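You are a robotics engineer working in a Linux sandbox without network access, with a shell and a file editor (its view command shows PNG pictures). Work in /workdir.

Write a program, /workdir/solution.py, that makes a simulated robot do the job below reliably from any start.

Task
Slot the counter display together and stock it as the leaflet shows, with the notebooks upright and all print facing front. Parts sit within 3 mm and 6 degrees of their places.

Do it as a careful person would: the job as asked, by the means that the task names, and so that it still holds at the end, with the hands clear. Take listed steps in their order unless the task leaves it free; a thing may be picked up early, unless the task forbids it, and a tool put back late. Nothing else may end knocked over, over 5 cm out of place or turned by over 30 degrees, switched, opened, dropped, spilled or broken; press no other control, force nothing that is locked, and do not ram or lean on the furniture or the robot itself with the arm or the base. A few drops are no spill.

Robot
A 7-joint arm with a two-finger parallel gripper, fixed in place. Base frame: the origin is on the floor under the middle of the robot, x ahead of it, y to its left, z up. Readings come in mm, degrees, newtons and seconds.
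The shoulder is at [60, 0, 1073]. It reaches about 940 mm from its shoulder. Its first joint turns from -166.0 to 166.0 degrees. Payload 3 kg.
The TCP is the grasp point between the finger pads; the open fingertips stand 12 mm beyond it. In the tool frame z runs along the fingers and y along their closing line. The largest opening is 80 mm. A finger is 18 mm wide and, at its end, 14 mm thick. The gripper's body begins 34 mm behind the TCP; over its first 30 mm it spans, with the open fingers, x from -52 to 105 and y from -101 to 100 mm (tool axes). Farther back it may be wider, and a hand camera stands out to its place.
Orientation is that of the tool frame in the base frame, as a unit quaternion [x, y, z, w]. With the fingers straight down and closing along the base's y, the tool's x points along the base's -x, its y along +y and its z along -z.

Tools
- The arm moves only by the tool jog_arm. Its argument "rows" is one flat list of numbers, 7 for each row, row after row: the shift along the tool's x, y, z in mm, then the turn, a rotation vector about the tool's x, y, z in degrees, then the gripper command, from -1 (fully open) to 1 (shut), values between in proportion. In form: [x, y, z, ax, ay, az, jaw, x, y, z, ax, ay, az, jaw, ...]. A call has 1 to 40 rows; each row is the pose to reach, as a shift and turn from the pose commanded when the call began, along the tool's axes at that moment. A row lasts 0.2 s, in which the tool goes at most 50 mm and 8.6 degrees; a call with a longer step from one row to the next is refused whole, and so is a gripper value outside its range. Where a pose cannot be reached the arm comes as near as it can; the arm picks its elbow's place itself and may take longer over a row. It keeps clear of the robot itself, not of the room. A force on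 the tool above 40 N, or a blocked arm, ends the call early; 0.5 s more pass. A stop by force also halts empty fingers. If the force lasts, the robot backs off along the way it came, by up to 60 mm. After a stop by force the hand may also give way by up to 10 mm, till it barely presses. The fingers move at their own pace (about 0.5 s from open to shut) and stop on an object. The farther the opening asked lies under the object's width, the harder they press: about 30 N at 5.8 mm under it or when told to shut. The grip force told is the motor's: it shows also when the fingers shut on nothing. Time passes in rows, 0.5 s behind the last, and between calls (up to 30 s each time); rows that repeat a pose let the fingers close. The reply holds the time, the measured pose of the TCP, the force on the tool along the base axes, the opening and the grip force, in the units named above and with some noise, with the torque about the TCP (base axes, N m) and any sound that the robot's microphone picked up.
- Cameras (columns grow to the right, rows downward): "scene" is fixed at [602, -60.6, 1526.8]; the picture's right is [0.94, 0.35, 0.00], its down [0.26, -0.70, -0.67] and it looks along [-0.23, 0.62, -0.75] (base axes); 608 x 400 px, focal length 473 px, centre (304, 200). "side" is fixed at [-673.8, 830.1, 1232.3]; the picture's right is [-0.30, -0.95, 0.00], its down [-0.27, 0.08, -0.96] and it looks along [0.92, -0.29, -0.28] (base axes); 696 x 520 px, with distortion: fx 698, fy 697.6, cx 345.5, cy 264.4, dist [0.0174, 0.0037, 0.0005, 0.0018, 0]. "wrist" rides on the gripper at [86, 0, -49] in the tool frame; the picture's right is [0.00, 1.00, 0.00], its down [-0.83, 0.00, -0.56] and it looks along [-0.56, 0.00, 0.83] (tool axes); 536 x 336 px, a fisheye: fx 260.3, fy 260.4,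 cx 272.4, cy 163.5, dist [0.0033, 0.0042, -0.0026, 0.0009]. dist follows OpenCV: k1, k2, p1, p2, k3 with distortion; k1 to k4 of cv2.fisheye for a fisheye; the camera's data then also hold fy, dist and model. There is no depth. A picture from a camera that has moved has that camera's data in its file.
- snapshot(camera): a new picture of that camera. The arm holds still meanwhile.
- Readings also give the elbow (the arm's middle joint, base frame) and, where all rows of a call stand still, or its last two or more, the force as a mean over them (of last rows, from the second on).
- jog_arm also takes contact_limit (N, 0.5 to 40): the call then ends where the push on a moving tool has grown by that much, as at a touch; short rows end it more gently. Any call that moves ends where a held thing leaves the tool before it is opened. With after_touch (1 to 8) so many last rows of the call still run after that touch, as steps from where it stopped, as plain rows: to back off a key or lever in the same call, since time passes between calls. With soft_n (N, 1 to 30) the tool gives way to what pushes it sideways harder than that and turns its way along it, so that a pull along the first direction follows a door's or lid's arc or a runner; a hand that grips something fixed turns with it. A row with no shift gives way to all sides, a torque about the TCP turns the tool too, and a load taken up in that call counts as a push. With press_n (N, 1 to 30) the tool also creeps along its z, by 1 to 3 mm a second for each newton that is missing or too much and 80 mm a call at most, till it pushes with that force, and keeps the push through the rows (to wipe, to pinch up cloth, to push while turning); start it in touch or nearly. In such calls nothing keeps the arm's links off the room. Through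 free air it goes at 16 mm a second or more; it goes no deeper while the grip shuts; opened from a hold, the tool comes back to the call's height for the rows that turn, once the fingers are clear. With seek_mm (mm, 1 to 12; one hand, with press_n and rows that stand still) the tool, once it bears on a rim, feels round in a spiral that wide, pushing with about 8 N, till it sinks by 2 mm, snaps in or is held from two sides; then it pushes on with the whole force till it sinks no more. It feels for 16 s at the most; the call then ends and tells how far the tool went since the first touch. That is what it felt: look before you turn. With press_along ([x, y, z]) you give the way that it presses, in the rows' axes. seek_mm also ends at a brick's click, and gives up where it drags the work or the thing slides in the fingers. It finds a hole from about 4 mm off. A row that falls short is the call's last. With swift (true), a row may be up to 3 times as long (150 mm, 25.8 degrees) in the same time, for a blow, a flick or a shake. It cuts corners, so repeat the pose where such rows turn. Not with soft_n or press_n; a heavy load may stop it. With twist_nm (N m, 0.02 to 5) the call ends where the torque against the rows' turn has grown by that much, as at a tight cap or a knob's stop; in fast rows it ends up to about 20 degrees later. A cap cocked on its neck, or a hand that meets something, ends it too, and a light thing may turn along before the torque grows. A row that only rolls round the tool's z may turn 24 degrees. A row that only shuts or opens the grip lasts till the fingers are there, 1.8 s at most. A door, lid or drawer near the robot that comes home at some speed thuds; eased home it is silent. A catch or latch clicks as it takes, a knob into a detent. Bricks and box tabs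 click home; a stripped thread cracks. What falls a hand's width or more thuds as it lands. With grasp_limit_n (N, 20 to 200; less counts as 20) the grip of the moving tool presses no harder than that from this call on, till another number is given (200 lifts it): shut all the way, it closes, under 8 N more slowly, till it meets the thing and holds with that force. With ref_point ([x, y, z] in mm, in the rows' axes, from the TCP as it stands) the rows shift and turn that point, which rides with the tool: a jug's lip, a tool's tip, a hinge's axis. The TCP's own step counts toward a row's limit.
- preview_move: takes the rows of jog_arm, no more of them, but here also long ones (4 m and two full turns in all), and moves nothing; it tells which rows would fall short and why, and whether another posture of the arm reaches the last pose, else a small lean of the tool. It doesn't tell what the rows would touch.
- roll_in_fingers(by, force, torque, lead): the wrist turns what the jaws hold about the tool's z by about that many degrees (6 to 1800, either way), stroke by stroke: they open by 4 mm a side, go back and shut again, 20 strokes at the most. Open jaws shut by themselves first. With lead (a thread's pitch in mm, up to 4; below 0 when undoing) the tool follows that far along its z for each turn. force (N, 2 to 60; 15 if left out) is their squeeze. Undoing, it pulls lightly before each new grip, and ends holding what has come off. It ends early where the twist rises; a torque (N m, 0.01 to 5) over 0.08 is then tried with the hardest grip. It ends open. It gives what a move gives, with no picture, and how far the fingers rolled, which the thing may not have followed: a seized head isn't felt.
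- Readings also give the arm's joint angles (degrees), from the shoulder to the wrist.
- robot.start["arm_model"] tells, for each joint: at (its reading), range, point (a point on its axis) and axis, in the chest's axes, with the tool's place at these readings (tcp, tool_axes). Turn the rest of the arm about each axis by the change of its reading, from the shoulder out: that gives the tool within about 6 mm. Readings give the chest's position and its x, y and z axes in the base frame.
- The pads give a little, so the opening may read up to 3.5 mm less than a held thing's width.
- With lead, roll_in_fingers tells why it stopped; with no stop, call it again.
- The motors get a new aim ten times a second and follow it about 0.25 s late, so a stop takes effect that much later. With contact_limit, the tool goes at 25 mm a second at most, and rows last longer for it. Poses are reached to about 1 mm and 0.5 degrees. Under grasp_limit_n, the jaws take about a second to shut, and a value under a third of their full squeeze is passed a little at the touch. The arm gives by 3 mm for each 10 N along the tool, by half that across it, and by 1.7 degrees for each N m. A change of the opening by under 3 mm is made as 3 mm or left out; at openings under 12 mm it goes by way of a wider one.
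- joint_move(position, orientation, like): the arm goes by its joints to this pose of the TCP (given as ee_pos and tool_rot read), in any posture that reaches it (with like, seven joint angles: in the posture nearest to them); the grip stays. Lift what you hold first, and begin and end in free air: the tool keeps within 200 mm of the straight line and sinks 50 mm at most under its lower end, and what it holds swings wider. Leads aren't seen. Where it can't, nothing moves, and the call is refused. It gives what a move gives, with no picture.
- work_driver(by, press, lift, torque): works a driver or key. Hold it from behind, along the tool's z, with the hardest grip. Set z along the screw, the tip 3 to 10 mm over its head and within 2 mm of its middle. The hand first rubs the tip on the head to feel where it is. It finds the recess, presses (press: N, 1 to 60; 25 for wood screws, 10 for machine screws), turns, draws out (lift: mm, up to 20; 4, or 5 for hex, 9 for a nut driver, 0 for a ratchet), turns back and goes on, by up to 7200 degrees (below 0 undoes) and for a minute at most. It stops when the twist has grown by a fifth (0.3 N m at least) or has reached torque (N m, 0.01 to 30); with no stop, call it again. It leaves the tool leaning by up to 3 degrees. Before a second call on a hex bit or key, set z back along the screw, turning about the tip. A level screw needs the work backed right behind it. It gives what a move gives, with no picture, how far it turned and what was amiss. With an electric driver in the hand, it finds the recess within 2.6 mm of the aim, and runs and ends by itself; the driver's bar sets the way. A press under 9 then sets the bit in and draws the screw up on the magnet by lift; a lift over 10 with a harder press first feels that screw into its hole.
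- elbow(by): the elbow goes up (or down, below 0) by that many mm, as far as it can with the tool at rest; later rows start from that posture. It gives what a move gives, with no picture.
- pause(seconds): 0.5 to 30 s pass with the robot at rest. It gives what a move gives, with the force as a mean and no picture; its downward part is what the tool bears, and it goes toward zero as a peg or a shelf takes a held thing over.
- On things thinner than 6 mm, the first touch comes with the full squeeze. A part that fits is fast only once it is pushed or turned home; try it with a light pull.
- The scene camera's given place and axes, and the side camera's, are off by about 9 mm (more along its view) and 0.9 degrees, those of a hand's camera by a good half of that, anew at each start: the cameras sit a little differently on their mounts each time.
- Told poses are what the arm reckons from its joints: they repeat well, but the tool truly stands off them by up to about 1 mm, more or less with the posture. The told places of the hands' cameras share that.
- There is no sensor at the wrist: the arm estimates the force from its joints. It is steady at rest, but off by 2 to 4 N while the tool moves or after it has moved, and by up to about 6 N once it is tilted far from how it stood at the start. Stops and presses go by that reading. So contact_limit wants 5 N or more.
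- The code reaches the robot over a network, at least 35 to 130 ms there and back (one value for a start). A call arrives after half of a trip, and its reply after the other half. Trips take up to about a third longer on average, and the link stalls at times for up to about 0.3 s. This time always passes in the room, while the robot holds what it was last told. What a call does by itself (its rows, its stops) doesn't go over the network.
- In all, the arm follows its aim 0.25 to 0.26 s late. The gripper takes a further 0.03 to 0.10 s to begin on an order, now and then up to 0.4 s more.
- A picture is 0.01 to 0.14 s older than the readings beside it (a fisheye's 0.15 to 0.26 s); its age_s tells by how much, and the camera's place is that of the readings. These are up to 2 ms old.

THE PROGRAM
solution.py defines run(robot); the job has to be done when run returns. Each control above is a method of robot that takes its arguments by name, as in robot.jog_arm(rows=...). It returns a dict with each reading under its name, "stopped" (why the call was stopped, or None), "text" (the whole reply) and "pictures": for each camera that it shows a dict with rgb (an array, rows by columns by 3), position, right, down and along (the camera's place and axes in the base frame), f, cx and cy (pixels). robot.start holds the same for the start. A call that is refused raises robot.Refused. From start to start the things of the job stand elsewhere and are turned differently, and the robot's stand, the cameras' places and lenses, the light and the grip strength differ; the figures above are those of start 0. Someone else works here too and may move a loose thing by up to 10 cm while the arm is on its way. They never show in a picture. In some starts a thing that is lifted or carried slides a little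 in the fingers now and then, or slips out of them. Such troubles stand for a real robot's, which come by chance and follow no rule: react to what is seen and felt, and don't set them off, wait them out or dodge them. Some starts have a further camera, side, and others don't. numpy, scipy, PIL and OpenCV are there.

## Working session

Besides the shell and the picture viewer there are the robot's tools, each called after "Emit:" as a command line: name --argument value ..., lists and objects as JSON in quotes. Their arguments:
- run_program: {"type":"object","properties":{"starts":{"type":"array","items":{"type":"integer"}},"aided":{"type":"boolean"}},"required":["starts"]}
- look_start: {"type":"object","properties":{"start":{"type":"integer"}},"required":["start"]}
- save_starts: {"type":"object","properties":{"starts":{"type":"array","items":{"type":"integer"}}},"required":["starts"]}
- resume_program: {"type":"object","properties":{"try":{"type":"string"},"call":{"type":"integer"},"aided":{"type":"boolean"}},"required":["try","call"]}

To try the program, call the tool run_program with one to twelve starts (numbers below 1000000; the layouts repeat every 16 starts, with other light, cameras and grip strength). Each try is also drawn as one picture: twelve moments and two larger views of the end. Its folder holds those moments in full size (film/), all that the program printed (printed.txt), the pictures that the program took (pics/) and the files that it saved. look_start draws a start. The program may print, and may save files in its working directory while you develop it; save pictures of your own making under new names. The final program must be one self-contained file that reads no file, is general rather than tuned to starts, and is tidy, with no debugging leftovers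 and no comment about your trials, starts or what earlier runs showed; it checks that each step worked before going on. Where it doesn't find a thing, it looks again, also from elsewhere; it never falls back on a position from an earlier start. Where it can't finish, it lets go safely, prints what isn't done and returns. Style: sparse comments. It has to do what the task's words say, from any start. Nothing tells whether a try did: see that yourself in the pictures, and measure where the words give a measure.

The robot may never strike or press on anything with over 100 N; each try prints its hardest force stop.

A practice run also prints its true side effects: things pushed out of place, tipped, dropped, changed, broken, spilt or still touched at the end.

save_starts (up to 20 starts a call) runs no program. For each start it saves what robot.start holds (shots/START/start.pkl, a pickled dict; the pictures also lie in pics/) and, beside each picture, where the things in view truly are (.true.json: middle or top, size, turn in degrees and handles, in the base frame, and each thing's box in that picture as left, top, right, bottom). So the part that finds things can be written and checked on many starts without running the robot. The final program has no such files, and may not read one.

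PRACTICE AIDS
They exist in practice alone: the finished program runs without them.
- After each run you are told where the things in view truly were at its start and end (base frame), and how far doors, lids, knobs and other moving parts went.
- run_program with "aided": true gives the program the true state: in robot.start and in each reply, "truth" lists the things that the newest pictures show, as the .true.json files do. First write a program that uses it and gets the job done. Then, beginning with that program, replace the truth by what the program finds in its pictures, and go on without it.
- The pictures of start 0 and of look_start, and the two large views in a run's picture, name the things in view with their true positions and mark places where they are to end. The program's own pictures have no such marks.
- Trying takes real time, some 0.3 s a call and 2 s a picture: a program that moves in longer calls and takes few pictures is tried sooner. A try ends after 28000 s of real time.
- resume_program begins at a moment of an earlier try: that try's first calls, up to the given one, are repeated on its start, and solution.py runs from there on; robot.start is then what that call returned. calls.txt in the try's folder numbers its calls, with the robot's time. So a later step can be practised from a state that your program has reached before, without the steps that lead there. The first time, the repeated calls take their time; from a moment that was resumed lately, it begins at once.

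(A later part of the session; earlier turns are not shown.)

Emit:
run_program --starts '[16,18,19,20,22,23,24,27,28,30,1005,41]' --aided true

```text
start 16: the program ran to its end; ended at 227 s after 153 calls; force stops 0; side effects: none; picture: runs/011_start16/film.png
truly, at the start (base frame, mm): display plinth middle [444.0, 518.0, 766.0], turned 45.0 degrees; side board middle [485.0, 350.0, 807.0], turned -66.0 degrees; side board middle [533.0, 244.0, 807.0], turned -66.0 degrees; low cross board middle [279.0, 619.0, 772.0], turned -16.0 degrees; medium cross board middle [294.0, 672.0, 785.0], turned -16.0 degrees; tall cross board middle [311.0, 730.0, 798.0], turned -16.0 degrees; divider middle [559.0, 319.0, 800.0], turned -66.0 degrees; display notebook middle [697.0, 318.0, 811.0], turned -66.0 degrees; display notebook middle [591.0, 396.0, 811.0], turned -66.0 degrees; display notebook middle [637.0, 292.0, 811.0], turned -66.0 degrees; display notebook middle [650.0, 422.0, 811.0], turned -66.0 degrees; header sign middle [328.0, 789.0, 870.0], turned -16.0 degrees
truly, at the end (base frame, mm): display plinth middle [444.0, 517.0, 766.0], turned 44.0 degrees; side board middle [393.0, 453.0, 820.0], turned 135.0 degrees; side board middle [533.0, 244.0, 807.0], turned -66.0 degrees; low cross board middle [279.0, 619.0, 772.0], turned -16.0 degrees; medium cross board middle [294.0, 672.0, 785.0], turned -16.0 degrees; tall cross board middle [311.0, 730.0, 798.0], turned -16.0 degrees; divider middle [559.0, 319.0, 800.0], turned -66.0 degrees; display notebook middle [696.0, 318.0, 811.0], turned -66.0 degrees; display notebook middle [590.0, 395.0, 811.0], turned -66.0 degrees; display notebook middle [637.0, 291.0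, 811.0], turned -66.0 degrees; display notebook middle [650.0, 422.0, 811.0], turned -66.0 degrees; header sign middle [328.0, 789.0, 870.0], turned -16.0 degrees
side board TRUTH 11 side board off [2.20 1.20 -12.50] tilt 1
side board TRUTH 13 side board off [0.20 0.30 -9.40] tilt 1
side board trouble the side board does not go in
side board trouble stopped in row 15: the held thing left the tool; the commanded pose is now the measured one
side board TRUTH 15 side board off [3.20 -9.80 -264.20] tilt 10
side board trouble the side board has left the fingers
Stopped: the side board has left the fingers
Not done: side board
Not done: side board
Not done: low cross board
Not done: medium cross board
Not done: tall cross board
Not done: divider
Not done: green notebook
Not done: red notebook
Not done: blue notebook
Not done: black notebook
Not done: header
side board end 153 calls 18 pictures 222.90 s; real 449.67 cpu 14.84

start 18: the program ran to its end; ended at 569 s after 350 calls; force stops 0; side effects: display divider is still touched; picture: runs/011_start18/film.png
truly, at the start (base frame, mm): display plinth middle [665.0, 171.0, 766.0], turned -77.0 degrees; side board middle [576.0, -45.0, 807.0], turned -106.0 degrees; side board middle [544.0, -157.0, 807.0], turned -106.0 degrees; low cross board middle [612.0, 435.0, 772.0], turned -94.0 degrees; medium cross board middle [667.0, 431.0, 785.0], turned -94.0 degrees; tall cross board middle [727.0, 427.0, 798.0], turned -94.0 degrees; divider middle [613.0, -116.0, 800.0], turned -106.0 degrees; display notebook middle [717.0, -206.0, 811.0], turned -106.0 degrees; display notebook middle [686.0, -78.0, 811.0], turned -106.0 degrees; display notebook middle [655.0, -188.0, 811.0], turned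 -106.0 degrees; display notebook middle [749.0, -96.0, 811.0], turned -106.0 degrees; header sign middle [788.0, 422.0, 870.0], turned -94.0 degrees; book holder middle [647.0, -126.0, 752.0], turned -106.0 degrees
truly, at the end (base frame, mm): display plinth middle [663.0, 179.0, 766.0], turned -77.0 degrees; side board middle [630.0, 264.0, 807.0], turned 13.0 degrees; side board middle [730.0, 44.0, 742.0], turned 103.0 degrees; low cross board middle [634.0, 172.0, 786.0], turned -77.0 degrees; medium cross board middle [655.0, 160.0, 799.0], turned 103.0 degrees; tall cross board middle [665.0, 185.0, 823.0], turned -77.0 degrees; divider middle [651.0, 175.0, 1078.0], turned 13.0 degrees; display notebook middle [718.0, -206.0, 811.0], turned -106.0 degrees; display notebook middle [687.0, -78.0, 811.0], turned -106.0 degrees; display notebook middle [655.0, -188.0, 811.0], turned -106.0 degrees; display notebook middle [749.0, -96.0, 811.0], turned -106.0 degrees; header sign middle [764.0, 418.0, 870.0], turned -94.0 degrees; board holder middle [678.0, 424.0, 760.0], turned -94.0 degrees
side board TRUTH 18 side board off [44.80 -1.20 -11.00] tilt 90
side board trouble not seated
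low cross board TRUTH 19 side board off [45.60 -1.60 -14.70] tilt 90
low cross board TRUTH 23 side board off [43.80 0.00 -10.90] tilt 90
low cross board TRUTH 24 side board off [47.20 2.40 -11.10] tilt 90
medium cross board TRUTH 29 side board off [45.90 -1.60 -11.00] tilt 90
medium cross board TRUTH 30 plinth off [-8.60 -0.00 -0.00] tilt 0; side board off [0.90 11.50 -0.30] tilt 2; side board off [47.10 -48.20 -65.00] tilt 90; low cross board off [-9.80 0.00 0.10] tilt 0; medium cross board off [-8.10 -0.90 -0.00] tilt 0
medium cross board trouble not seated
tall cross board drag board holder [-24.71 -3.80] [0.00 -90.00 23.00 180.00 -0.00 0.00] 10.00
tall cross board drag True [0.10 -0.40 0.40] 20.90
tall cross board TRUTH 36 header off [-1.10 1.40 -2.10] tilt 1
tall cross board TRUTH 38 header off [0.70 0.20 0.30] tilt 1
tall cross board TRUTH 44 plinth off [-1.20 1.50 -0.00] tilt 0; side board off [2.60 0.90 0.00] tilt 2; side board off [48.30 -56.00 -62.00] tilt 90; low cross board off [-1.80 1.50 0.00] tilt 0; medium cross board off [-15.50 -1.90 0.00] tilt 0
tall cross board TRUTH 45 side board off [-0.10 -1.30 -0.00] tilt 0; tall cross board off [-5.50 -0.10 4.20] tilt 6
tall cross board TRUTH 46 tall cross board off [-6.00 -0.10 11.00] tilt 6
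tall cross board trouble not seated
divider TRUTH 51 medium cross board off [-15.80 0.80 0.00] tilt 0
divider trouble the plinth is not where it was
divider TRUTH 53 side board off [45.50 -56.60 -61.10] tilt 90
divider trouble the plinth is not where it was
divider trouble the plinth is not where it was
divider trouble the plinth is not where it was
Stopped: the plinth is not where it was
Not done: divider
Not done: green notebook
Not done: red notebook
Not done: blue notebook
Not done: black notebook
Not done: header
divider end 350 calls 60 pictures 568.80 s; real 1075.60 cpu 43.26

start 19: the program ran to its end; ended at 819 s after 445 calls; force stops 0; side effects: none; picture: runs/011_start19/film.png
truly, at the start (base frame, mm): display plinth middle [556.0, 527.0, 766.0], turned 120.0 degrees; side board middle [618.0, 272.0, 807.0], turned -42.0 degrees; side board middle [704.0, 194.0, 807.0], turned -42.0 degrees; low cross board middle [289.0, 637.0, 772.0], turned -16.0 degrees; medium cross board middle [304.0, 690.0, 785.0], turned -16.0 degrees; tall cross board middle [320.0, 747.0, 798.0], turned -16.0 degrees; divider middle [698.0, 273.0, 800.0], turned -42.0 degrees; display notebook middle [825.0, 327.0, 811.0], turned -42.0 degrees; display notebook middle [697.0, 356.0, 811.0], turned -42.0 degrees; display notebook middle [781.0, 279.0, 811.0], turned -42.0 degrees; display notebook middle [740.0, 404.0, 811.0], turned -42.0 degrees; header sign middle [337.0, 807.0, 870.0], turned -16.0 degrees; book holder middle [722.0, 299.0, 752.0], turned -42.0 degrees
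truly, at the end (base frame, mm): display plinth middle [556.0, 527.0, 766.0], turned 120.0 degrees; side board middle [613.0, 455.0, 807.0], turned -150.0 degrees; side board middle [522.0, 610.0, 807.0], turned -150.0 degrees; low cross board middle [582.0, 542.0, 786.0], turned 120.0 degrees; medium cross board middle [568.0, 533.0, 799.0], turned 120.0 degrees; tall cross board middle [553.0, 525.0, 812.0], turned -60.0 degrees; divider middle [568.0, 533.0, 834.0], turned -150.0 degrees; display notebook middle [597.0, 498.0, 825.0], turned 120.0 degrees; display notebook middle [552.0, 576.0, 825.0], turned 120.0 degrees; display notebook middle [583.0, 490.0, 855.0], turned 120.0 degrees; display notebook middle [536.0, 567.0, 855.0], turned 121.0 degrees; header sign middle [534.0, 514.0, 870.0], turned 120.0 degrees; book holder middle [721.0, 300.0, 752.0], turned -42.0 degrees
lt 0
green notebook slide [[0.46 [0.00 0.00 0.00]] [0.53 [-2.28 0.96 -0.07]] [0.43 [-2.30 0.58 0.40]]] 8.30
green notebook TRUTH 61 side board off [-0.50 2.10 0.00] tilt 1; green notebook off [-3.10 -0.80 -1.30] tilt 0
green notebook TRUTH 62 medium cross board off [-3.00 2.10 -0.00] tilt 0
red notebook drag book holder [-40.99 -18.57] [-70.00 -90.00 23.00 180.00 -0.00 0.00] 10.00
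red notebook drag True [3.50 1.10 -0.40] 20.90
red notebook TRUTH 66 blue notebook off [5.00 -0.30 -0.50] tilt 0; red notebook off [4.90 -0.80 -0.50] tilt 0
red notebook TRUTH 68 blue notebook off [1.60 -0.20 -0.50] tilt 0; red notebook off [1.20 -0.80 -0.50] tilt 0
red notebook TRUTH 70 red notebook off [-2.40 -0.70 0.50] tilt 0
red notebook TRUTH 72 medium cross board off [-2.10 -0.80 -0.00] tilt 0; tall cross board off [1.10 0.80 -0.00] tilt 0
blue notebook TRUTH 73 green notebook off [2.00 -0.80 -0.50] tilt 0
blue notebook TRUTH 76 blue notebook off [-1.70 -0.20 0.30] tilt 0
blue notebook TRUTH 77 medium cross board off [-2.20 -3.30 -0.10] tilt 0; green notebook off [-1.40 -0.80 -0.50] tilt 0
black notebook TRUTH 79 green notebook off [1.20 -0.50 -0.50] tilt 0
black notebook TRUTH 81 black notebook off [-1.30 -0.40 0.20] tilt 0
black notebook TRUTH 82 black notebook off [-4.90 -0.30 0.00] tilt 0
black notebook slide [[0.46 [0.00 -0.00 0.00]] [0.57 [-2.18 1.01 -0.29]] [0.48 [-2.20 1.03 -0.29]]] 8.30
black notebook TRUTH 83 medium cross board off [-2.50 -0.60 0.00] tilt 0; green notebook off [-2.10 -0.30 -0.50] tilt 0
black notebook TRUTH 84 plinth off [-2.40 -0.80 -0.00] tilt 0
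header drag board holder [-22.21 -61.09] [0.00 -90.00 23.00 180.00 -0.00 0.00] 10.00
header drag True [0.00 2.40 -0.50] 20.90
header TRUTH 89 header off [0.60 -0.70 -0.70] tilt 1
header TRUTH 90 board holder off [-0.10 -2.00 0.00] tilt 0
header TRUTH 91 header off [-2.90 -0.40 -1.00] tilt 0
header TRUTH 92 black notebook off [-2.30 0.30 -0.50] tilt 0
header TRUTH 93 header off [-2.00 -5.20 -0.00] tilt 3
header trouble not seated
header drag board holder [14.77 86.67] [0.00 -90.00 23.00 180.00 -0.00 0.00] 10.00
header TRUTH 94 header off [-5.70 -4.00 -0.00] tilt 3
header TRUTH 95 board holder off [2.50 -1.50 0.00] tilt 0
header drag True [1.10 -1.10 0.60] 20.90
header TRUTH 96 board holder off [4.70 0.00 0.00] tilt 0
header drag book holder [35.56 24.20] [0.00 -90.00 23.00 180.00 -0.00 0.00] 10.00
header drag True [1.60 1.30 -1.00] 20.90
header end 445 calls 100 pictures 818.70 s; real 1309.38 cpu 76.84

start 20: the program ran to its end; ended at 533 s after 293 calls; force stops 0; side effects: none; picture: runs/011_start20/film.png
truly, at the start (base frame, mm): display plinth middle [352.0, 520.0, 766.0], turned -138.0 degrees; side board middle [506.0, 305.0, 807.0], turned -53.0 degrees; side board middle [576.0, 213.0, 807.0], turned -53.0 degrees; low cross board middle [83.0, 663.0, 772.0], turned -50.0 degrees; medium cross board middle [125.0, 698.0, 785.0], turned -50.0 degrees; tall cross board middle [171.0, 736.0, 798.0], turned -50.0 degrees; divider middle [585.0, 292.0, 800.0], turned -53.0 degrees; display notebook middle [719.0, 322.0, 811.0], turned -53.0 degrees; display notebook middle [599.0, 374.0, 811.0], turned -53.0 degrees; display notebook middle [668.0, 283.0, 811.0], turned -53.0 degrees; display notebook middle [651.0, 413.0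, 811.0], turned -53.0 degrees; header sign middle [219.0, 776.0, 870.0], turned -50.0 degrees; book holder middle [613.0, 313.0, 752.0], turned -53.0 degrees
truly, at the end (base frame, mm): display plinth middle [351.0, 520.0, 766.0], turned -138.0 degrees; side board middle [410.0, 590.0, 807.0], turned -48.0 degrees; side board middle [277.0, 469.0, 807.0], turned -48.0 degrees; low cross board middle [332.0, 542.0, 786.0], turned -138.0 degrees; medium cross board middle [343.0, 529.0, 799.0], turned -138.0 degrees; tall cross board middle [355.0, 517.0, 812.0], turned 42.0 degrees; divider middle [343.0, 529.0, 834.0], turned -48.0 degrees; display notebook middle [371.0, 566.0, 825.0], turned -138.0 degrees; display notebook middle [305.0, 507.0, 825.0], turned -138.0 degrees; display notebook middle [383.0, 555.0, 855.0], turned -138.0 degrees; display notebook middle [316.0, 493.0, 855.0], turned -138.0 degrees; header sign middle [371.0, 498.0, 870.0], turned -138.0 degrees; board holder middle [152.0, 721.0, 760.0], turned -50.0 degrees
low cross board slide [[0.67 [-0.00 -0.00 -0.00]] [0.69 [1.44 0.73 -1.51]] [0.59 [1.45 -0.00 -2.31]]] 4.00
low cross board TRUTH 24 side board off [-0.40 -2.70 -0.10] tilt 0
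medium cross board slide [[0.68 [0.00 0.00 0.00]] [0.70 [2.01 2.08 -1.56]] [0.64 [1.33 3.05 -0.47]]] 4.00
tall cross board TRUTH 32 side board off [0.20 0.60 -0.00] tilt 0
tall cross board TRUTH 36 board holder off [2.50 -1.80 0.00] tilt 0
tall cross board TRUTH 38 tall cross board off [2.90 -1.40 0.00] tilt 0
tall cross board TRUTH 39 board holder off [-0.30 -1.40 -0.00] tilt 0
tall cross board slide [[0.70 [-0.00 -0.00 -0.00]] [0.81 [2.66 1.65 -1.30]] [0.73 [2.09 1.51 -1.65]]] 4.00
tall cross board TRUTH 42 tall cross board off [-2.50 -0.10 -0.80] tilt 2
tall cross board slide [[0.61 [0.00 0.00 -0.00]] [0.62 [-0.97 -0.73 0.93]] [0.53 [-1.00 -0.74 0.91]]] 4.00
tall cross board TRUTH 44 medium cross board off [1.20 2.50 -0.10] tilt 0
divider TRUTH 45 tall cross board off [0.10 -0.10 -0.70] tilt 0
green notebook TRUTH 55 medium cross board off [0.60 -1.80 -0.10] tilt 0
green notebook slide [[0.60 [0.00 -0.00 0.00]] [0.66 [1.93 0.53 -1.14]] [0.58 [1.93 0.53 -1.14]]] 8.20
black notebook TRUTH 70 medium cross board off [1.80 0.50 0.00] tilt 0
header end 293 calls 83 pictures 533.20 s; real 739.04 cpu 43.52

start 22: the program ran to its end; ended at 616 s after 332 calls; force stops 0; side effects: none; picture: runs/011_start22/film.png
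truly, at the start (base frame, mm): display plinth middle [435.0, 553.0, 766.0], turned -97.0 degrees; side board middle [528.0, 344.0, 807.0], turned -40.0 degrees; side board middle [617.0, 270.0, 807.0], turned -40.0 degrees; low cross board middle [184.0, 687.0, 772.0], turned -29.0 degrees; medium cross board middle [211.0, 735.0, 785.0], turned -29.0 degrees; tall cross board middle [240.0, 788.0, 798.0], turned -29.0 degrees; divider middle [607.0, 349.0, 800.0], turned -40.0 degrees; display notebook middle [731.0, 409.0, 811.0], turned -40.0 degrees; display notebook middle [602.0, 432.0, 811.0], turned -40.0 degrees; display notebook middle [690.0, 359.0, 811.0], turned -40.0 degrees; display notebook middle [644.0, 482.0, 811.0], turned -40.0 degrees; header sign middle [269.0, 842.0, 870.0], turned -29.0 degrees; book holder middle [630.0, 376.0, 752.0], turned -40.0 degrees
truly, at the end (base frame, mm): display plinth middle [435.0, 553.0, 766.0], turned -97.0 degrees; side board middle [434.0, 644.0, 807.0], turned -7.0 degrees; side board middle [411.0, 465.0, 807.0], turned -7.0 degrees; low cross board middle [406.0, 557.0, 786.0], turned -97.0 degrees; medium cross board middle [423.0, 555.0, 799.0], turned -97.0 degrees; tall cross board middle [440.0, 553.0, 812.0], turned -97.0 degrees; divider middle [423.0, 555.0, 834.0], turned -7.0 degrees; display notebook middle [419.0, 600.0, 825.0], turned -97.0 degrees; display notebook middle [407.0, 510.0, 825.0], turned -97.0 degrees; display notebook middle [436.0, 599.0, 855.0], turned -97.0 degrees; display notebook middle [425.0, 508.0, 855.0], turned -97.0 degrees; header sign middle [460.0, 549.0, 870.0], turned -97.0 degrees; board holder middle [228.0, 766.0, 760.0], turned -28.0 degrees
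side board TRUTH 9 black notebook off [1.80 -1.80 -0.70] tilt 0
side board TRUTH 15 red notebook off [1.20 -2.70 -0.80] tilt 0
side board slide [[0.82 [-0.00 -0.00 0.00]] [0.96 [0.19 0.84 -0.32]] [0.88 [0.29 0.88 -0.35]]] 3.90
medium cross board TRUTH 30 side board off [0.60 -2.80 -0.00] tilt 0
tall cross board TRUTH 42 side board off [0.30 -3.30 -0.00] tilt 2
divider TRUTH 43 side board off [-1.00 -0.80 -0.00] tilt 2
divider TRUTH 48 side board off [0.60 0.90 -0.00] tilt 0; side board off [0.80 1.20 -0.00] tilt 0
green notebook TRUTH 53 side board off [-1.20 -1.20 -0.00] tilt 0
green notebook TRUTH 54 side board off [-1.10 -1.50 0.00] tilt 0; green notebook off [2.10 -1.70 -0.50] tilt 0
red notebook TRUTH 55 green notebook off [0.90 0.30 -1.50] tilt 0
red notebook TRUTH 58 red notebook off [1.20 0.20 -0.40] tilt 0
blue notebook TRUTH 61 green notebook off [4.00 -0.90 -0.40] tilt 0
blue notebook TRUTH 65 green notebook off [1.20 -0.80 -0.50] tilt 0
header drag board holder [-18.10 -83.05] [0.00 -90.00 23.00 180.00 -0.00 0.00] 10.00
header drag True [0.40 0.10 4.30] 21.10
header TRUTH 76 header off [2.10 -1.40 0.00] tilt 1
header slide [[0.56 [0.00 0.00 -0.00]] [0.60 [-2.77 -1.51 1.03]] [0.52 [-2.86 -1.61 1.04]]] 3.90
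header TRUTH 80 header off [5.70 -0.70 0.00] tilt 0
header TRUTH 82 header off [1.40 -5.20 -0.00] tilt 3
header trouble not seated
header drag board holder [16.76 84.90] [0.00 -90.00 23.00 180.00 -0.00 0.00] 10.00
header TRUTH 83 header off [5.60 -4.40 -2.30] tilt 3
header drag True [0.20 -0.30 0.00] 21.10
header end 332 calls 86 pictures 615.60 s; real 848.40 cpu 56.60

start 23: the program ran to its end; ended at 559 s after 300 calls; force stops 0; side effects: none; picture: runs/011_start23/film.png
truly, at the start (base frame, mm): display plinth middle [448.0, 466.0, 766.0], turned 36.0 degrees; side board middle [541.0, 271.0, 807.0], turned -30.0 degrees; side board middle [642.0, 213.0, 807.0], turned -30.0 degrees; low cross board middle [160.0, 683.0, 772.0], turned -70.0 degrees; medium cross board middle [211.0, 702.0, 785.0], turned -70.0 degrees; tall cross board middle [268.0, 723.0, 798.0], turned -70.0 degrees; divider middle [619.0, 290.0, 800.0], turned -30.0 degrees; display notebook middle [730.0, 370.0, 811.0], turned -30.0 degrees; display notebook middle [599.0, 370.0, 811.0], turned -30.0 degrees; display notebook middle [698.0, 314.0, 811.0], turned -30.0 degrees; display notebook middle [631.0, 427.0, 811.0], turned -30.0 degrees; header sign middle [326.0, 744.0, 870.0], turned -70.0 degrees; board holder middle [244.0, 714.0, 760.0], turned -70.0 degrees; book holder middle [636.0, 320.0, 752.0], turned -30.0 degrees
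truly, at the end (base frame, mm): display plinth middle [448.0, 466.0, 766.0], turned 36.0 degrees; side board middle [383.0, 402.0, 807.0], turned 126.0 degrees; side board middle [529.0, 508.0, 807.0], turned 126.0 degrees; low cross board middle [466.0, 441.0, 786.0], turned -144.0 degrees; medium cross board middle [456.0, 454.0, 799.0], turned -144.0 degrees; tall cross board middle [446.0, 468.0, 812.0], turned -144.0 degrees; divider middle [456.0, 454.0, 834.0], turned 126.0 degrees; display notebook middle [424.0, 420.0, 825.0], turned 36.0 degrees; display notebook middle [497.0, 474.0, 825.0], turned 36.0 degrees; display notebook middle [414.0, 435.0, 855.0], turned 36.0 degrees; display notebook middle [487.0, 489.0, 855.0], turned 36.0 degrees; header sign middle [434.0, 486.0, 870.0], turned 36.0 degrees; book holder middle [636.0, 320.0, 752.0], turned -30.0 degrees; leaflet middle [731.0, 694.0, 873.0], turned -49.0 degrees
side board slide [[0.87 [0.00 0.00 0.00]] [0.89 [0.05 0.92 -0.36]] [0.81 [0.11 0.94 -0.37]]] 3.90
medium cross board TRUTH 30 side board off [1.20 2.20 0.00] tilt 2
tall cross board TRUTH 37 header off [3.00 -0.90 -1.90] tilt 1
tall cross board TRUTH 38 header off [0.40 -1.60 -0.10] tilt 1
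tall cross board TRUTH 41 side board off [1.70 -0.50 0.00] tilt 2
tall cross board TRUTH 42 medium cross board off [0.50 -3.10 -0.10] tilt 0
divider slide [[0.82 [0.00 0.00 -0.00]] [0.86 [0.48 1.23 -0.30]] [0.79 [0.53 1.26 -0.31]]] 3.90
green notebook TRUTH 49 medium cross board off [0.70 -0.00 -0.00] tilt 0
header trouble not seated
header end 300 calls 79 pictures 559.00 s; real 767.99 cpu 42.40

start 24: the program ran to its end; ended at 196 s after 102 calls; force stops 0; side effects: none; picture: runs/011_start24/film.png
truly, at the start (base frame, mm): display plinth middle [316.0, 533.0, 766.0], turned 51.0 degrees; side board middle [311.0, 296.0, 807.0], turned -45.0 degrees; side board middle [393.0, 214.0, 807.0], turned -45.0 degrees; low cross board middle [68.0, 645.0, 772.0], turned -37.0 degrees; medium cross board middle [101.0, 689.0, 785.0], turned -37.0 degrees; tall cross board middle [137.0, 737.0, 798.0], turned -37.0 degrees; divider middle [391.0, 294.0, 800.0], turned -45.0 degrees; display notebook middle [519.0, 342.0, 811.0], turned -45.0 degrees; display notebook middle [392.0, 376.0, 811.0], turned -45.0 degrees; display notebook middle [473.0, 296.0, 811.0], turned -45.0 degrees; display notebook middle [438.0, 423.0, 811.0], turned -45.0 degrees; header sign middle [174.0, 787.0, 870.0], turned -37.0 degrees; book holder middle [415.0, 319.0, 752.0], turned -45.0 degrees; leaflet middle [592.0, 632.0, 873.0], turned -51.0 degrees
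truly, at the end (base frame, mm): display plinth middle [316.0, 533.0, 766.0], turned 51.0 degrees; side board middle [270.0, 455.0, 807.0], turned 142.0 degrees; side board middle [382.0, 596.0, 807.0], turned 142.0 degrees; low cross board middle [340.0, 515.0, 786.0], turned 52.0 degrees; medium cross board middle [115.0, 679.0, 785.0], turned -37.0 degrees; tall cross board middle [137.0, 737.0, 798.0], turned -37.0 degrees; divider middle [391.0, 294.0, 800.0], turned -45.0 degrees; display notebook middle [519.0, 342.0, 811.0], turned -45.0 degrees; display notebook middle [392.0, 377.0, 811.0], turned -45.0 degrees; display notebook middle [473.0, 296.0, 811.0], turned -45.0 degrees; display notebook middle [438.0, 423.0, 811.0], turned -45.0 degrees; header sign middle [173.0, 786.0, 870.0], turned -37.0 degrees; leaflet middle [592.0, 632.0, 873.0], turned -51.0 degrees; book holder middle [415.0, 319.0, 752.0], turned -45.0 degrees; board holder middle [122.0, 717.0, 760.0], turned -37.0 degrees
low cross board slide [[0.72 [0.00 -0.00 0.00]] [0.84 [-0.57 -0.23 0.34]] [0.76 [-0.57 -0.23 0.33]]] 3.90
medium cross board slide [[0.71 [0.00 -0.00 0.00]] [0.83 [-0.84 -0.44 0.58]] [0.74 [-0.83 -0.44 0.61]]] 3.20
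medium cross board trouble stopped in row 5: the held thing left the tool; the commanded pose is now the measured one
medium cross board TRUTH 28 medium cross board off [-9.80 261.00 -278.10] tilt 0
medium cross board trouble the medium cross board has left the fingers
Stopped: the medium cross board has left the fingers
Not done: medium cross board
Not done: tall cross board
Not done: divider
Not done: green notebook
Not done: red notebook
Not done: blue notebook
Not done: black notebook
Not done: header
medium cross board end 102 calls 31 pictures 192.00 s; real 274.07 cpu 20.84

start 27: the program ran to its end; ended at 636 s after 334 calls; force stops 0; side effects: none; picture: runs/011_start27/film.png
truly, at the start (base frame, mm): display plinth middle [458.0, 564.0, 766.0], turned -127.0 degrees; side board middle [623.0, 298.0, 807.0], turned -63.0 degrees; side board middle [674.0, 195.0, 807.0], turned -63.0 degrees; low cross board middle [158.0, 629.0, 772.0], turned -33.0 degrees; medium cross board middle [188.0, 675.0, 785.0], turned -33.0 degrees; tall cross board middle [221.0, 725.0, 798.0], turned -33.0 degrees; divider middle [698.0, 271.0, 800.0], turned -63.0 degrees; display notebook middle [835.0, 276.0, 811.0], turned -63.0 degrees; display notebook middle [726.0, 349.0, 811.0], turned -63.0 degrees; display notebook middle [777.0, 247.0, 811.0], turned -63.0 degrees; display notebook middle [784.0, 378.0, 811.0], turned -63.0 degrees; header sign middle [255.0, 777.0, 870.0], turned -33.0 degrees; book holder middle [729.0, 287.0, 752.0], turned -63.0 degrees
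truly, at the end (base frame, mm): display plinth middle [458.0, 564.0, 766.0], turned -127.0 degrees; side board middle [503.0, 644.0, 807.0], turned -37.0 degrees; side board middle [394.0, 500.0, 807.0], turned -37.0 degrees; low cross board middle [435.0, 582.0, 786.0], turned 53.0 degrees; medium cross board middle [448.0, 572.0, 799.0], turned -127.0 degrees; tall cross board middle [462.0, 562.0, 812.0], turned 53.0 degrees; divider middle [448.0, 572.0, 834.0], turned -37.0 degrees; display notebook middle [469.0, 613.0, 825.0], turned -128.0 degrees; display notebook middle [414.0, 541.0, 825.0], turned -128.0 degrees; display notebook middle [482.0, 603.0, 855.0], turned -128.0 degrees; display notebook middle [427.0, 530.0, 855.0], turned -127.0 degrees; header sign middle [482.0, 546.0, 870.0], turned -127.0 degrees; book holder middle [728.0, 285.0, 752.0], turned -64.0 degrees
medium cross board TRUTH 30 side board off [-0.40 -2.80 0.00] tilt 1
medium cross board trouble not seated
tall cross board TRUTH 41 tall cross board off [2.40 0.80 -0.50] tilt 0
tall cross board TRUTH 43 side board off [-0.80 3.20 -0.00] tilt 2; side board off [-1.10 3.40 -0.10] tilt 2
divider TRUTH 44 tall cross board off [-0.10 1.00 0.00] tilt 0
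divider slide [[0.80 [0.00 0.00 0.00]] [0.81 [-0.40 0.52 0.81]] [0.73 [-0.26 0.59 0.77]]] 4.10
divider TRUTH 48 side board off [-0.00 -0.70 0.00] tilt 2; side board off [-0.20 -0.50 0.00] tilt 2; medium cross board off [0.10 2.60 -0.10] tilt 0
green notebook TRUTH 50 medium cross board off [-0.30 -0.00 -0.00] tilt 1
red notebook drag book holder [-41.39 -17.67] [0.00 -90.00 23.00 180.00 -0.00 0.00] 10.00
red notebook drag True [4.20 1.50 -1.40] 20.90
blue notebook TRUTH 65 green notebook off [2.90 -0.30 -0.50] tilt 0; red notebook off [0.10 0.90 -3.10] tilt 0
blue notebook TRUTH 69 green notebook off [-0.00 -0.70 -0.50] tilt 0; red notebook off [-0.10 -0.40 -0.50] tilt 0
header drag board holder [-5.12 -24.47] [0.00 -90.00 23.00 180.00 -0.00 0.00] 10.00
header drag True [0.30 2.60 0.10] 20.90
header TRUTH 79 header off [-0.10 3.00 0.00] tilt 1
header TRUTH 81 header off [-0.40 0.40 -0.00] tilt 1
header drag book holder [40.60 19.74] [0.00 -90.00 23.00 180.00 -0.00 0.00] 10.00
header TRUTH 86 header off [2.00 -0.60 0.50] tilt 0
header drag True [-2.20 2.30 -0.20] 20.90
header end 334 calls 89 pictures 636.10 s; real 830.01 cpu 56.16

start 28: the program ran to its end; ended at 604 s after 423 calls; force stops 2, the hardest at 52 N; side effects: display side1 is still touched; picture: runs/011_start28/film.png
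truly, at the start (base frame, mm): display plinth middle [557.0, 563.0, 766.0], turned 135.0 degrees; side board middle [595.0, 185.0, 807.0], turned -33.0 degrees; side board middle [692.0, 122.0, 807.0], turned -33.0 degrees; low cross board middle [229.0, 640.0, 772.0], turned -57.0 degrees; medium cross board middle [276.0, 670.0, 785.0], turned -57.0 degrees; tall cross board middle [326.0, 702.0, 798.0], turned -57.0 degrees; divider middle [673.0, 200.0, 800.0], turned -33.0 degrees; display notebook middle [790.0, 273.0, 811.0], turned -33.0 degrees; display notebook middle [659.0, 281.0, 811.0], turned -33.0 degrees; display notebook middle [754.0, 219.0, 811.0], turned -33.0 degrees; display notebook middle [694.0, 335.0, 811.0], turned -33.0 degrees; header sign middle [378.0, 735.0, 870.0], turned -57.0 degrees; book holder middle [693.0, 229.0, 752.0], turned -33.0 degrees
truly, at the end (base frame, mm): display plinth middle [570.0, 522.0, 766.0], turned 135.0 degrees; side board middle [643.0, 467.0, 807.0], turned -135.0 degrees; side board middle [508.0, 588.0, 1081.0], turned -135.0 degrees; low cross board middle [229.0, 640.0, 772.0], turned -57.0 degrees; medium cross board middle [275.0, 670.0, 785.0], turned -57.0 degrees; tall cross board middle [326.0, 702.0, 798.0], turned -57.0 degrees; divider middle [673.0, 200.0, 800.0], turned -33.0 degrees; display notebook middle [790.0, 273.0, 811.0], turned -33.0 degrees; display notebook middle [659.0, 281.0, 811.0], turned -33.0 degrees; display notebook middle [754.0, 219.0, 811.0], turned -33.0 degrees; display notebook middle [694.0, 335.0, 811.0], turned -33.0 degrees; header sign middle [377.0, 736.0, 870.0], turned -57.0 degrees; leaflet middle [812.0, 625.0, 873.0], turned -35.0 degrees
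side board drag plinth [14.32 -42.66] [-20.00 -4.50 42.00 180.00 -0.00 0.00] 10.00
side board drag True [-1.90 0.80 0.60] 9.90
side board TRUTH 18 side board off [6.60 0.80 -21.80] tilt 5
side board TRUTH 19 side board off [7.50 0.20 -26.40] tilt 6
side board trouble stopped in row 4: the force on the tool passed its limit at 52 N (the readings are from after the stop); the commanded pose is now the measured one
side board TRUTH 22 side board off [7.80 -0.30 -22.10] tilt 7
side board TRUTH 24 side board off [11.10 -0.40 -22.20] tilt 10
side board trouble the side board does not go in
side board TRUTH 26 side board off [15.70 -0.40 -21.00] tilt 14
side board TRUTH 28 side board off [20.00 0.10 -20.20] tilt 18
side board TRUTH 29 side board off [23.10 -0.10 -19.60] tilt 22
side board slide [[0.58 [-0.00 0.00 0.00]] [0.52 [4.75 -0.23 -4.14]] [0.62 [4.22 -11.27 -14.02]]] 3.50
side board TRUTH 30 side board off [20.90 -0.90 -7.90] tilt 21
side board trouble the side board does not go in
side board TRUTH 31 side board off [23.40 -0.10 -7.60] tilt 23
side board slide [[0.63 [-0.00 0.00 -0.00]] [0.82 [5.19 -0.89 -7.07]] [0.78 [2.51 -1.60 -13.55]]] 3.50
side board TRUTH 32 side board off [10.80 -0.30 -6.70] tilt 23
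side board slide [[0.71 [0.00 0.00 -0.00]] [0.75 [1.72 0.00 -4.34]] [0.73 [-0.06 -0.97 -7.31]]] 3.50
side board TRUTH 35 side board off [6.00 -0.60 -6.30] tilt 13
side board trouble the side board does not go in
Stopped: the side board does not go in
side board TRUTH 37 side board off [9.30 -0.20 -6.60] tilt 15
Not done: side board
Not done: low cross board
Not done: medium cross board
Not done: tall cross board
Not done: divider
Not done: green notebook
Not done: red notebook
Not done: blue notebook
Not done: black notebook
Not done: header
side board end 423 calls 39 pictures 603.80 s; real 1053.58 cpu 28.31

start 30: the program ran to its end; ended at 695 s after 404 calls; force stops 0; side effects: none; picture: runs/011_start30/film.png
truly, at the start (base frame, mm): display plinth middle [323.0, 447.0, 766.0], turned -139.0 degrees; side board middle [404.0, 233.0, 807.0], turned -34.0 degrees; side board middle [500.0, 168.0, 807.0], turned -34.0 degrees; low cross board middle [124.0, 641.0, 772.0], turned -50.0 degrees; medium cross board middle [166.0, 676.0, 785.0], turned -50.0 degrees; tall cross board middle [212.0, 715.0, 798.0], turned -50.0 degrees; divider middle [483.0, 246.0, 800.0], turned -34.0 degrees; display notebook middle [600.0, 317.0, 811.0], turned -34.0 degrees; display notebook middle [469.0, 328.0, 811.0], turned -34.0 degrees; display notebook middle [563.0, 264.0, 811.0], turned -34.0 degrees; display notebook middle [506.0, 381.0, 811.0], turned -34.0 degrees; header sign middle [259.0, 754.0, 870.0], turned -50.0 degrees; book holder middle [502.0, 275.0, 752.0], turned -34.0 degrees
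truly, at the end (base frame, mm): display plinth middle [323.0, 447.0, 766.0], turned -139.0 degrees; side board middle [382.0, 516.0, 807.0], turned -49.0 degrees; side board middle [246.0, 397.0, 807.0], turned -49.0 degrees; low cross board middle [303.0, 469.0, 786.0], turned -139.0 degrees; medium cross board middle [314.0, 456.0, 799.0], turned 41.0 degrees; tall cross board middle [325.0, 444.0, 812.0], turned 41.0 degrees; divider middle [314.0, 456.0, 834.0], turned -49.0 degrees; display notebook middle [342.0, 493.0, 825.0], turned -139.0 degrees; display notebook middle [274.0, 434.0, 825.0], turned -139.0 degrees; display notebook middle [354.0, 480.0, 855.0], turned -139.0 degrees; display notebook middle [286.0, 421.0, 855.0], turned -139.0 degrees; header sign middle [341.0, 425.0, 870.0], turned -139.0 degrees; board holder middle [192.0, 698.0, 760.0], turned -50.0 degrees; book holder middle [502.0, 275.0, 752.0], turned -34.0 degrees
rd TRUTH 7 low cross board off [-1.00 3.40 0.00] tilt 0; medium cross board off [-0.50 3.10 0.00] tilt 0; tall cross board off [-0.60 3.40 -0.00] tilt 0
side board TRUTH 11 board holder off [-0.60 3.50 0.00] tilt 0
side board TRUTH 12 side board off [1.80 1.80 0.00] tilt 0
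side board TRUTH 15 black notebook off [-0.00 2.50 -0.40] tilt 0; red notebook off [0.10 2.70 -0.30] tilt 0
low cross board TRUTH 21 low cross board off [0.70 1.20 0.10] tilt 1
low cross board TRUTH 23 plinth off [-2.70 -0.30 0.00] tilt 0
medium cross board TRUTH 28 medium cross board off [1.30 -0.30 0.30] tilt 0
medium cross board TRUTH 29 side board off [-0.60 2.40 -0.00] tilt 0
medium cross board TRUTH 30 low cross board off [-3.10 0.60 0.10] tilt 0
tall cross board TRUTH 32 header off [1.40 2.20 -0.10] tilt 1
tall cross board TRUTH 33 tall cross board off [1.60 1.10 0.30] tilt 0
tall cross board TRUTH 35 board holder off [2.80 4.20 0.00] tilt 0
tall cross board TRUTH 37 board holder off [1.40 0.90 0.00] tilt 0
tall cross board TRUTH 39 tall cross board off [-1.00 1.70 0.00] tilt 0
tall cross board TRUTH 40 tall cross board off [0.60 1.20 -19.30] tilt 0
tall cross board slide [[0.18 [0.00 0.00 -0.00]] [0.11 [-1.83 -3.26 -0.93]] [0.53 [-0.85 -16.35 -1.46]]] 2.90
tall cross board TRUTH 41 tall cross board off [2.50 0.20 -2.50] tilt 1
tall cross board slide [[0.62 [0.00 0.00 0.00]] [0.73 [-3.18 -2.16 1.46]] [0.64 [-1.74 -6.30 3.80]]] 2.90
tall cross board TRUTH 42 tall cross board off [7.10 0.10 -0.50] tilt 1
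tall cross board TRUTH 44 side board off [0.60 -0.20 0.00] tilt 0; tall cross board off [6.40 0.10 2.10] tilt 0
tall cross board slide [[0.75 [0.00 0.00 0.00]] [0.80 [4.31 2.76 -0.30]] [0.69 [4.06 2.88 -0.66]]] 2.90
tall cross board TRUTH 46 tall cross board off [1.40 0.80 -0.00] tilt 0
tall cross board TRUTH 47 side board off [-1.30 2.20 -0.00] tilt 0
divider TRUTH 52 medium cross board off [1.10 2.50 -0.10] tilt 0
divider TRUTH 53 medium cross board off [0.70 -0.70 0.00] tilt 0
green notebook TRUTH 54 side board off [0.80 0.50 0.00] tilt 0
red notebook TRUTH 60 low cross board off [-0.50 -0.10 0.10] tilt 0
red notebook TRUTH 63 red notebook off [-1.00 0.10 0.70] tilt 0
blue notebook TRUTH 68 black notebook off [1.70 0.20 -0.40] tilt 0
blue notebook TRUTH 70 side board off [-0.70 1.20 0.00] tilt 0
black notebook TRUTH 75 black notebook off [-0.70 -0.40 0.40] tilt 0
header TRUTH 81 header off [-0.50 0.30 0.10] tilt 0
header end 404 calls 84 pictures 695.00 s; real 1079.30 cpu 46.18

start 1005: the program ran to its end; ended at 64 s after 36 calls; force stops 0; side effects: none; picture: runs/011_start1005/film.png
truly, at the start (base frame, mm): display plinth middle [374.0, 469.0, 766.0], turned 132.0 degrees; side board middle [546.0, 205.0, 807.0], turned -14.0 degrees; side board middle [659.0, 178.0, 807.0], turned -14.0 degrees; low cross board middle [105.0, 691.0, 772.0], turned -55.0 degrees; medium cross board middle [150.0, 722.0, 785.0], turned -55.0 degrees; tall cross board middle [200.0, 756.0, 798.0], turned -55.0 degrees; divider middle [616.0, 245.0, 800.0], turned -14.0 degrees; display notebook middle [701.0, 353.0, 811.0], turned -14.0 degrees; display notebook middle [575.0, 317.0, 811.0], turned -14.0 degrees; display notebook middle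 [685.0, 289.0, 811.0], turned -14.0 degrees; display notebook middle [590.0, 380.0, 811.0], turned -14.0 degrees; header sign middle [250.0, 791.0, 870.0], turned -55.0 degrees; book holder middle [624.0, 279.0, 752.0], turned -14.0 degrees
truly, at the end (base frame, mm): display plinth middle [374.0, 469.0, 766.0], turned 132.0 degrees; side board middle [423.0, 235.0, 764.0], turned 166.0 degrees; side board middle [659.0, 178.0, 807.0], turned -14.0 degrees; low cross board middle [105.0, 691.0, 772.0], turned -55.0 degrees; medium cross board middle [150.0, 722.0, 785.0], turned -55.0 degrees; tall cross board middle [200.0, 756.0, 798.0], turned -55.0 degrees; divider middle [616.0, 245.0, 800.0], turned -14.0 degrees; display notebook middle [701.0, 353.0, 811.0], turned -14.0 degrees; display notebook middle [575.0, 317.0, 811.0], turned -14.0 degrees; display notebook middle [685.0, 290.0, 811.0], turned -14.0 degrees; display notebook middle [590.0, 380.0, 811.0], turned -14.0 degrees; header sign middle [250.0, 791.0, 870.0], turned -55.0 degrees; book holder middle [624.0, 279.0, 752.0], turned -14.0 degrees
side board TRUTH 7 low cross board off [-2.60 -0.20 0.00] tilt 0; header off [-1.90 -2.00 -0.00] tilt 1
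side board TRUTH 8 side board off [-1.10 2.30 -0.00] tilt 0; side board off [-1.10 3.10 -0.00] tilt 0
side board TRUTH 9 black notebook off [-2.30 2.00 -0.40] tilt 0
side board trouble stopped in row 10: the held thing left the tool; the commanded pose is now the measured one
side board TRUTH 10 side board off [133.00 116.10 -320.00] tilt 124
side board trouble the side board has left the fingers
Stopped: the side board has left the fingers
Not done: side board
Not done: side board
Not done: low cross board
Not done: medium cross board
Not done: tall cross board
Not done: divider
Not done: green notebook
Not done: red notebook
Not done: blue notebook
Not done: black notebook
Not done: header
side board end 36 calls 13 pictures 60.80 s; real 91.79 cpu 12.88

start 41: the program ran to its end; ended at 112 s after 65 calls; force stops 0; side effects: none; picture: runs/011_start41/film.png
truly, at the start (base frame, mm): display plinth middle [332.0, 398.0, 766.0], turned -148.0 degrees; side board middle [483.0, 264.0, 807.0], turned -75.0 degrees; side board middle [512.0, 152.0, 807.0], turned -75.0 degrees; low cross board middle [55.0, 584.0, 772.0], turned -55.0 degrees; medium cross board middle [100.0, 615.0, 785.0], turned -55.0 degrees; tall cross board middle [149.0, 649.0, 798.0], turned -55.0 degrees; divider middle [551.0, 222.0, 800.0], turned -75.0 degrees; display notebook middle [686.0, 198.0, 811.0], turned -75.0 degrees; display notebook middle [594.0, 292.0, 811.0], turned -75.0 degrees; display notebook middle [623.0, 182.0, 811.0], turned -75.0 degrees; display notebook middle [657.0, 309.0, 811.0], turned -75.0 degrees; header sign middle [200.0, 684.0, 870.0], turned -55.0 degrees; board holder middle [129.0, 635.0, 760.0], turned -55.0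 degrees
truly, at the end (base frame, mm): display plinth middle [332.0, 398.0, 766.0], turned -148.0 degrees; side board middle [402.0, 457.0, 807.0], turned -58.0 degrees; side board middle [316.0, 176.0, 742.0], turned 24.0 degrees; low cross board middle [55.0, 584.0, 772.0], turned -55.0 degrees; medium cross board middle [100.0, 615.0, 785.0], turned -55.0 degrees; tall cross board middle [149.0, 649.0, 798.0], turned -55.0 degrees; divider middle [551.0, 222.0, 800.0], turned -75.0 degrees; display notebook middle [686.0, 198.0, 811.0], turned -75.0 degrees; display notebook middle [595.0, 292.0, 811.0], turned -75.0 degrees; display notebook middle [623.0, 182.0, 811.0], turned -75.0 degrees; display notebook middle [657.0, 309.0, 811.0], turned -75.0 degrees; header sign middle [200.0, 684.0, 870.0], turned -55.0 degrees
side board TRUTH 7 tall cross board off [-2.00 -1.70 0.00] tilt 0; green notebook off [-2.30 -1.10 -0.50] tilt 0; blue notebook off [-2.50 -0.40 -0.50] tilt 0; black notebook off [-3.00 -0.80 -0.50] tilt 0; header off [-2.00 -2.80 -0.00] tilt 1
side board slide [[0.89 [0.00 0.00 -0.00]] [0.95 [-0.25 0.45 0.28]] [0.87 [-0.50 0.35 0.35]]] 4.00
side board trouble stopped in row 4: the held thing left the tool; the commanded pose is now the measured one
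side board TRUTH 17 side board off [-1.30 180.50 -276.60] tilt 0
side board trouble the side board has left the fingers
Stopped: the side board has left the fingers
Not done: side board
Not done: low cross board
Not done: medium cross board
Not done: tall cross board
Not done: divider
Not done: green notebook
Not done: red notebook
Not done: blue notebook
Not done: black notebook
Not done: header
side board end 65 calls 20 pictures 108.30 s; real 158.20 cpu 15.24
```

```bash
cd /workdir/runs; for r in 16 18; do echo "=== $r"; grep -v "^track\|^way\|^find\|^stop\|^found" 011_start$r/notes.txt | cut -c1-190 | awk -v r=$r '(r==16 && (NR>8 && NR<36 || /look|hold|slide|trouble|heard/ && NR>=36)) || (r==18 && NR>28 && NR<62)'; done
```

```text
=== 16
===== side board 28.60
choose side board [[12.17 8.00] [12.17 8.00]]
look 7 call 20 t 45.20 [494.61 330.52 1074.85]
look 8 call 22 t 48.60 [492.98 331.81 885.00]
part [0.11 0.00 -0.04 -0.10 0.04 0.03]
taken [0.28 -0.67 -0.59 -0.07 -0.12 -0.06] 32.30 [2.20 25.00 34.00 127.30 -24.80 34.20 -59.40]
look 9 call 27 t 56.40 [493.90 330.38 872.88]
hold [[1.04 [0.00 -0.00 -0.00]] [0.90 [-1.17 -0.19 0.09]] [0.82 [-1.17 -0.19 0.09]]] 4.00
look 10 call 31 t 65.90 [376.26 459.96 1124.10]
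hold [[1.03 [0.00 -0.00 -0.00]] [0.89 [-0.98 -0.03 0.30]] [0.81 [-0.98 -0.03 0.30]]] 4.00
look 11 call 33 t 69.80 [374.51 458.82 873.90]
TRUTH 11 side board off [2.20 1.20 -12.50] tilt 1
hold [[0.83 [0.00 -0.00 -0.00]] [0.69 [1.29 -0.30 -2.26]] [0.61 [1.29 -0.30 -2.26]]] 4.00
hover [-0.09 1.88 0.47 0.31 0.05 -0.14]
insert [0.00 0.00] [-0.30 1.35 25.98] [0.41 0.10 -0.14] [-0.30 -1.00 2.10]
insert [0.00 0.45] [-0.32 -0.17 11.73] [0.35 -0.05 -0.14] [1.30 -1.30 1.20]
insert [0.00 0.90] [0.08 0.12 11.62] [-0.01 -0.08 -0.14] [1.20 0.40 1.20]
insert [0.00 0.00] [0.08 0.71 11.72] [0.37 0.20 -0.14] [0.20 0.10 0.40]
insert [0.00 1.35] [0.73 0.73 11.65] [0.46 -0.01 -0.14] [1.50 0.30 0.10]
insert [0.00 -0.45] [0.14 0.28 11.42] [0.61 -0.07 -0.14] [0.80 -0.40 0.40]
insert [1.20 0.45] [0.75 0.08 11.35] [-0.16 -0.02 -0.14] [1.30 0.70 -0.20]
insert [-1.20 0.45] [-0.53 0.11 11.35] [-0.16 -0.02 -0.24] [0.30 -0.50 0.20]
insert [2.40 0.45] [2.44 0.52 11.65] [-0.16 -0.02 -0.14] [-0.70 0.10 2.50]
insert [-2.40 0.45] [-2.37 0.34 11.15] [-0.16 -0.02 -0.14] [-0.20 -0.30 0.50]
insert [0.00 0.45] [-0.32 0.71 11.25] [-0.16 -0.02 -0.14] [0.40 1.10 1.30]
insert [1.20 0.90] [1.66 0.44 11.15] [-0.16 -0.02 -0.14] [0.40 -0.10 1.70]
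insert [-1.20 0.00] [-1.23 0.35 10.75] [-0.16 -0.02 -0.14] [0.30 1.00 1.40]
look 12 call 68 t 114.90 [376.21 459.40 873.70]
hold [[0.72 [0.00 -0.00 -0.00]] [0.59 [-0.39 -0.12 0.16]] [0.53 [-0.48 -1.38 0.24]]] 4.00
look 13 call 105 t 162.90 [375.91 459.17 872.77]
hold [[0.75 [0.00 -0.00 -0.00]] [0.64 [-0.81 -0.05 1.01]] [0.53 [0.08 0.10 3.50]]] 4.00
trouble the side board does not go in
look 14 call 144 t 214.80 [375.47 458.71 1124.74]
hold [[0.88 [0.00 -0.00 -0.00]] [0.82 [-0.67 0.15 0.43]] [0.75 [-1.17 -7.80 0.44]]] 4.00
trouble stopped in row 15: the held thing left the tool; the commanded pose is now the measured one
look 15 call 148 t 222.90 [375.04 458.76 1124.66]
trouble the side board has left the fingers
look 16 call 149 t 222.90 [374.95 458.76 1124.66]
look 17 call 151 t 222.90 [375.05 458.76 1124.67]
=== 18
part [-0.06 0.67 0.02 1.33 -0.01 -0.06]
taken [-0.17 0.31 0.23 -0.12 0.04 0.23] 25.30 [-26.90 15.80 6.40 136.60 -3.70 26.40 -91.60]
look 15 call 47 t 91.50 [537.72 -175.14 872.52]
hold [[1.00 [0.00 0.00 0.00]] [0.95 [0.52 0.57 -0.05]] [0.88 [0.58 0.59 -0.05]]] 4.10
look 16 call 50 t 99.10 [692.21 83.03 1125.93]
hold [[0.86 [0.00 0.00 0.00]] [0.76 [0.32 0.44 -0.03]] [0.68 [0.32 0.44 -0.03]]] 4.10
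look 17 call 52 t 103.10 [691.29 83.63 874.59]
hold [[0.88 [0.00 0.00 0.00]] [0.78 [0.46 0.45 0.04]] [0.74 [0.18 -1.03 0.35]]] 4.10
hover [-0.33 -1.35 0.37 -0.26 -0.01 0.35]
insert [0.00 0.00] [-0.14 0.35 13.87] [-0.26 -0.01 0.35] [1.00 0.50 0.90]
insert [0.00 0.45] [0.25 0.26 13.57] [-0.26 -0.01 0.35] [0.40 1.10 1.80]
insert [0.00 -0.45] [0.28 -0.06 13.57] [-0.26 -0.01 0.35] [1.60 1.10 1.20]
insert [0.00 0.90] [0.11 0.09 13.27] [-0.26 -0.01 0.35] [0.10 0.90 0.60]
insert [0.00 -0.90] [0.67 -0.15 13.47] [-0.26 -0.01 0.35] [2.80 0.80 0.30]
insert [1.20 0.00] [1.77 -0.30 13.37] [-0.26 -0.01 0.35] [1.20 0.90 1.10]
insert [-1.20 0.00] [-0.46 -0.56 10.57] [-0.26 -0.01 0.23] [1.30 0.70 3.00]
insert [2.40 0.00] [3.19 0.09 12.97] [-0.26 -0.01 0.35] [1.20 0.30 0.40]
insert [-2.40 0.00] [-3.05 0.62 12.87] [-0.26 -0.01 0.35] [0.60 0.30 1.80]
insert [0.00 0.00] [0.21 -0.31 8.67] [-0.26 -0.01 0.23] [-0.20 0.60 -0.30]
insert [0.00 0.45] [0.66 0.68 12.57] [-0.26 -0.01 0.35] [0.40 1.10 1.50]
insert [0.00 -0.45] [0.02 -0.68 7.47] [-0.26 -0.01 0.23] [1.10 1.00 0.90]
insert [0.00 0.90] [0.46 1.13 12.07] [-0.26 -0.01 0.35] [0.20 1.10 -0.10]
insert [0.00 -0.90] [0.32 -1.20 12.07] [-0.26 -0.01 0.35] [0.40 1.80 -0.20]
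insert [1.20 0.00] [1.16 -0.26 11.37] [-0.26 -0.01 0.35] [0.20 0.30 0.80]
insert [-1.20 0.00] [-1.37 0.33 11.47] [-0.26 -0.01 0.35] [0.50 0.20 2.40]
insert [2.40 0.00] [3.09 0.11 11.17] [-0.26 -0.01 0.35] [1.00 -0.20 2.00]
insert [-2.40 0.00] [-1.61 0.18 10.97] [-0.26 -0.01 0.35] [-2.50 1.30 5.90]
insert [0.00 0.00] [-0.03 -0.09 4.57] [-0.26 -0.01 0.35] [-0.50 1.80 1.10]
look 18 call 93 t 157.40 [703.50 31.08 920.50]
TRUTH 18 side board off [44.80 -1.20 -11.00] tilt 90
seated [-0.79 0.11 2.99 1.34 -0.95 0.66] 0.14
trouble not seated
===== low cross board 157.40
```

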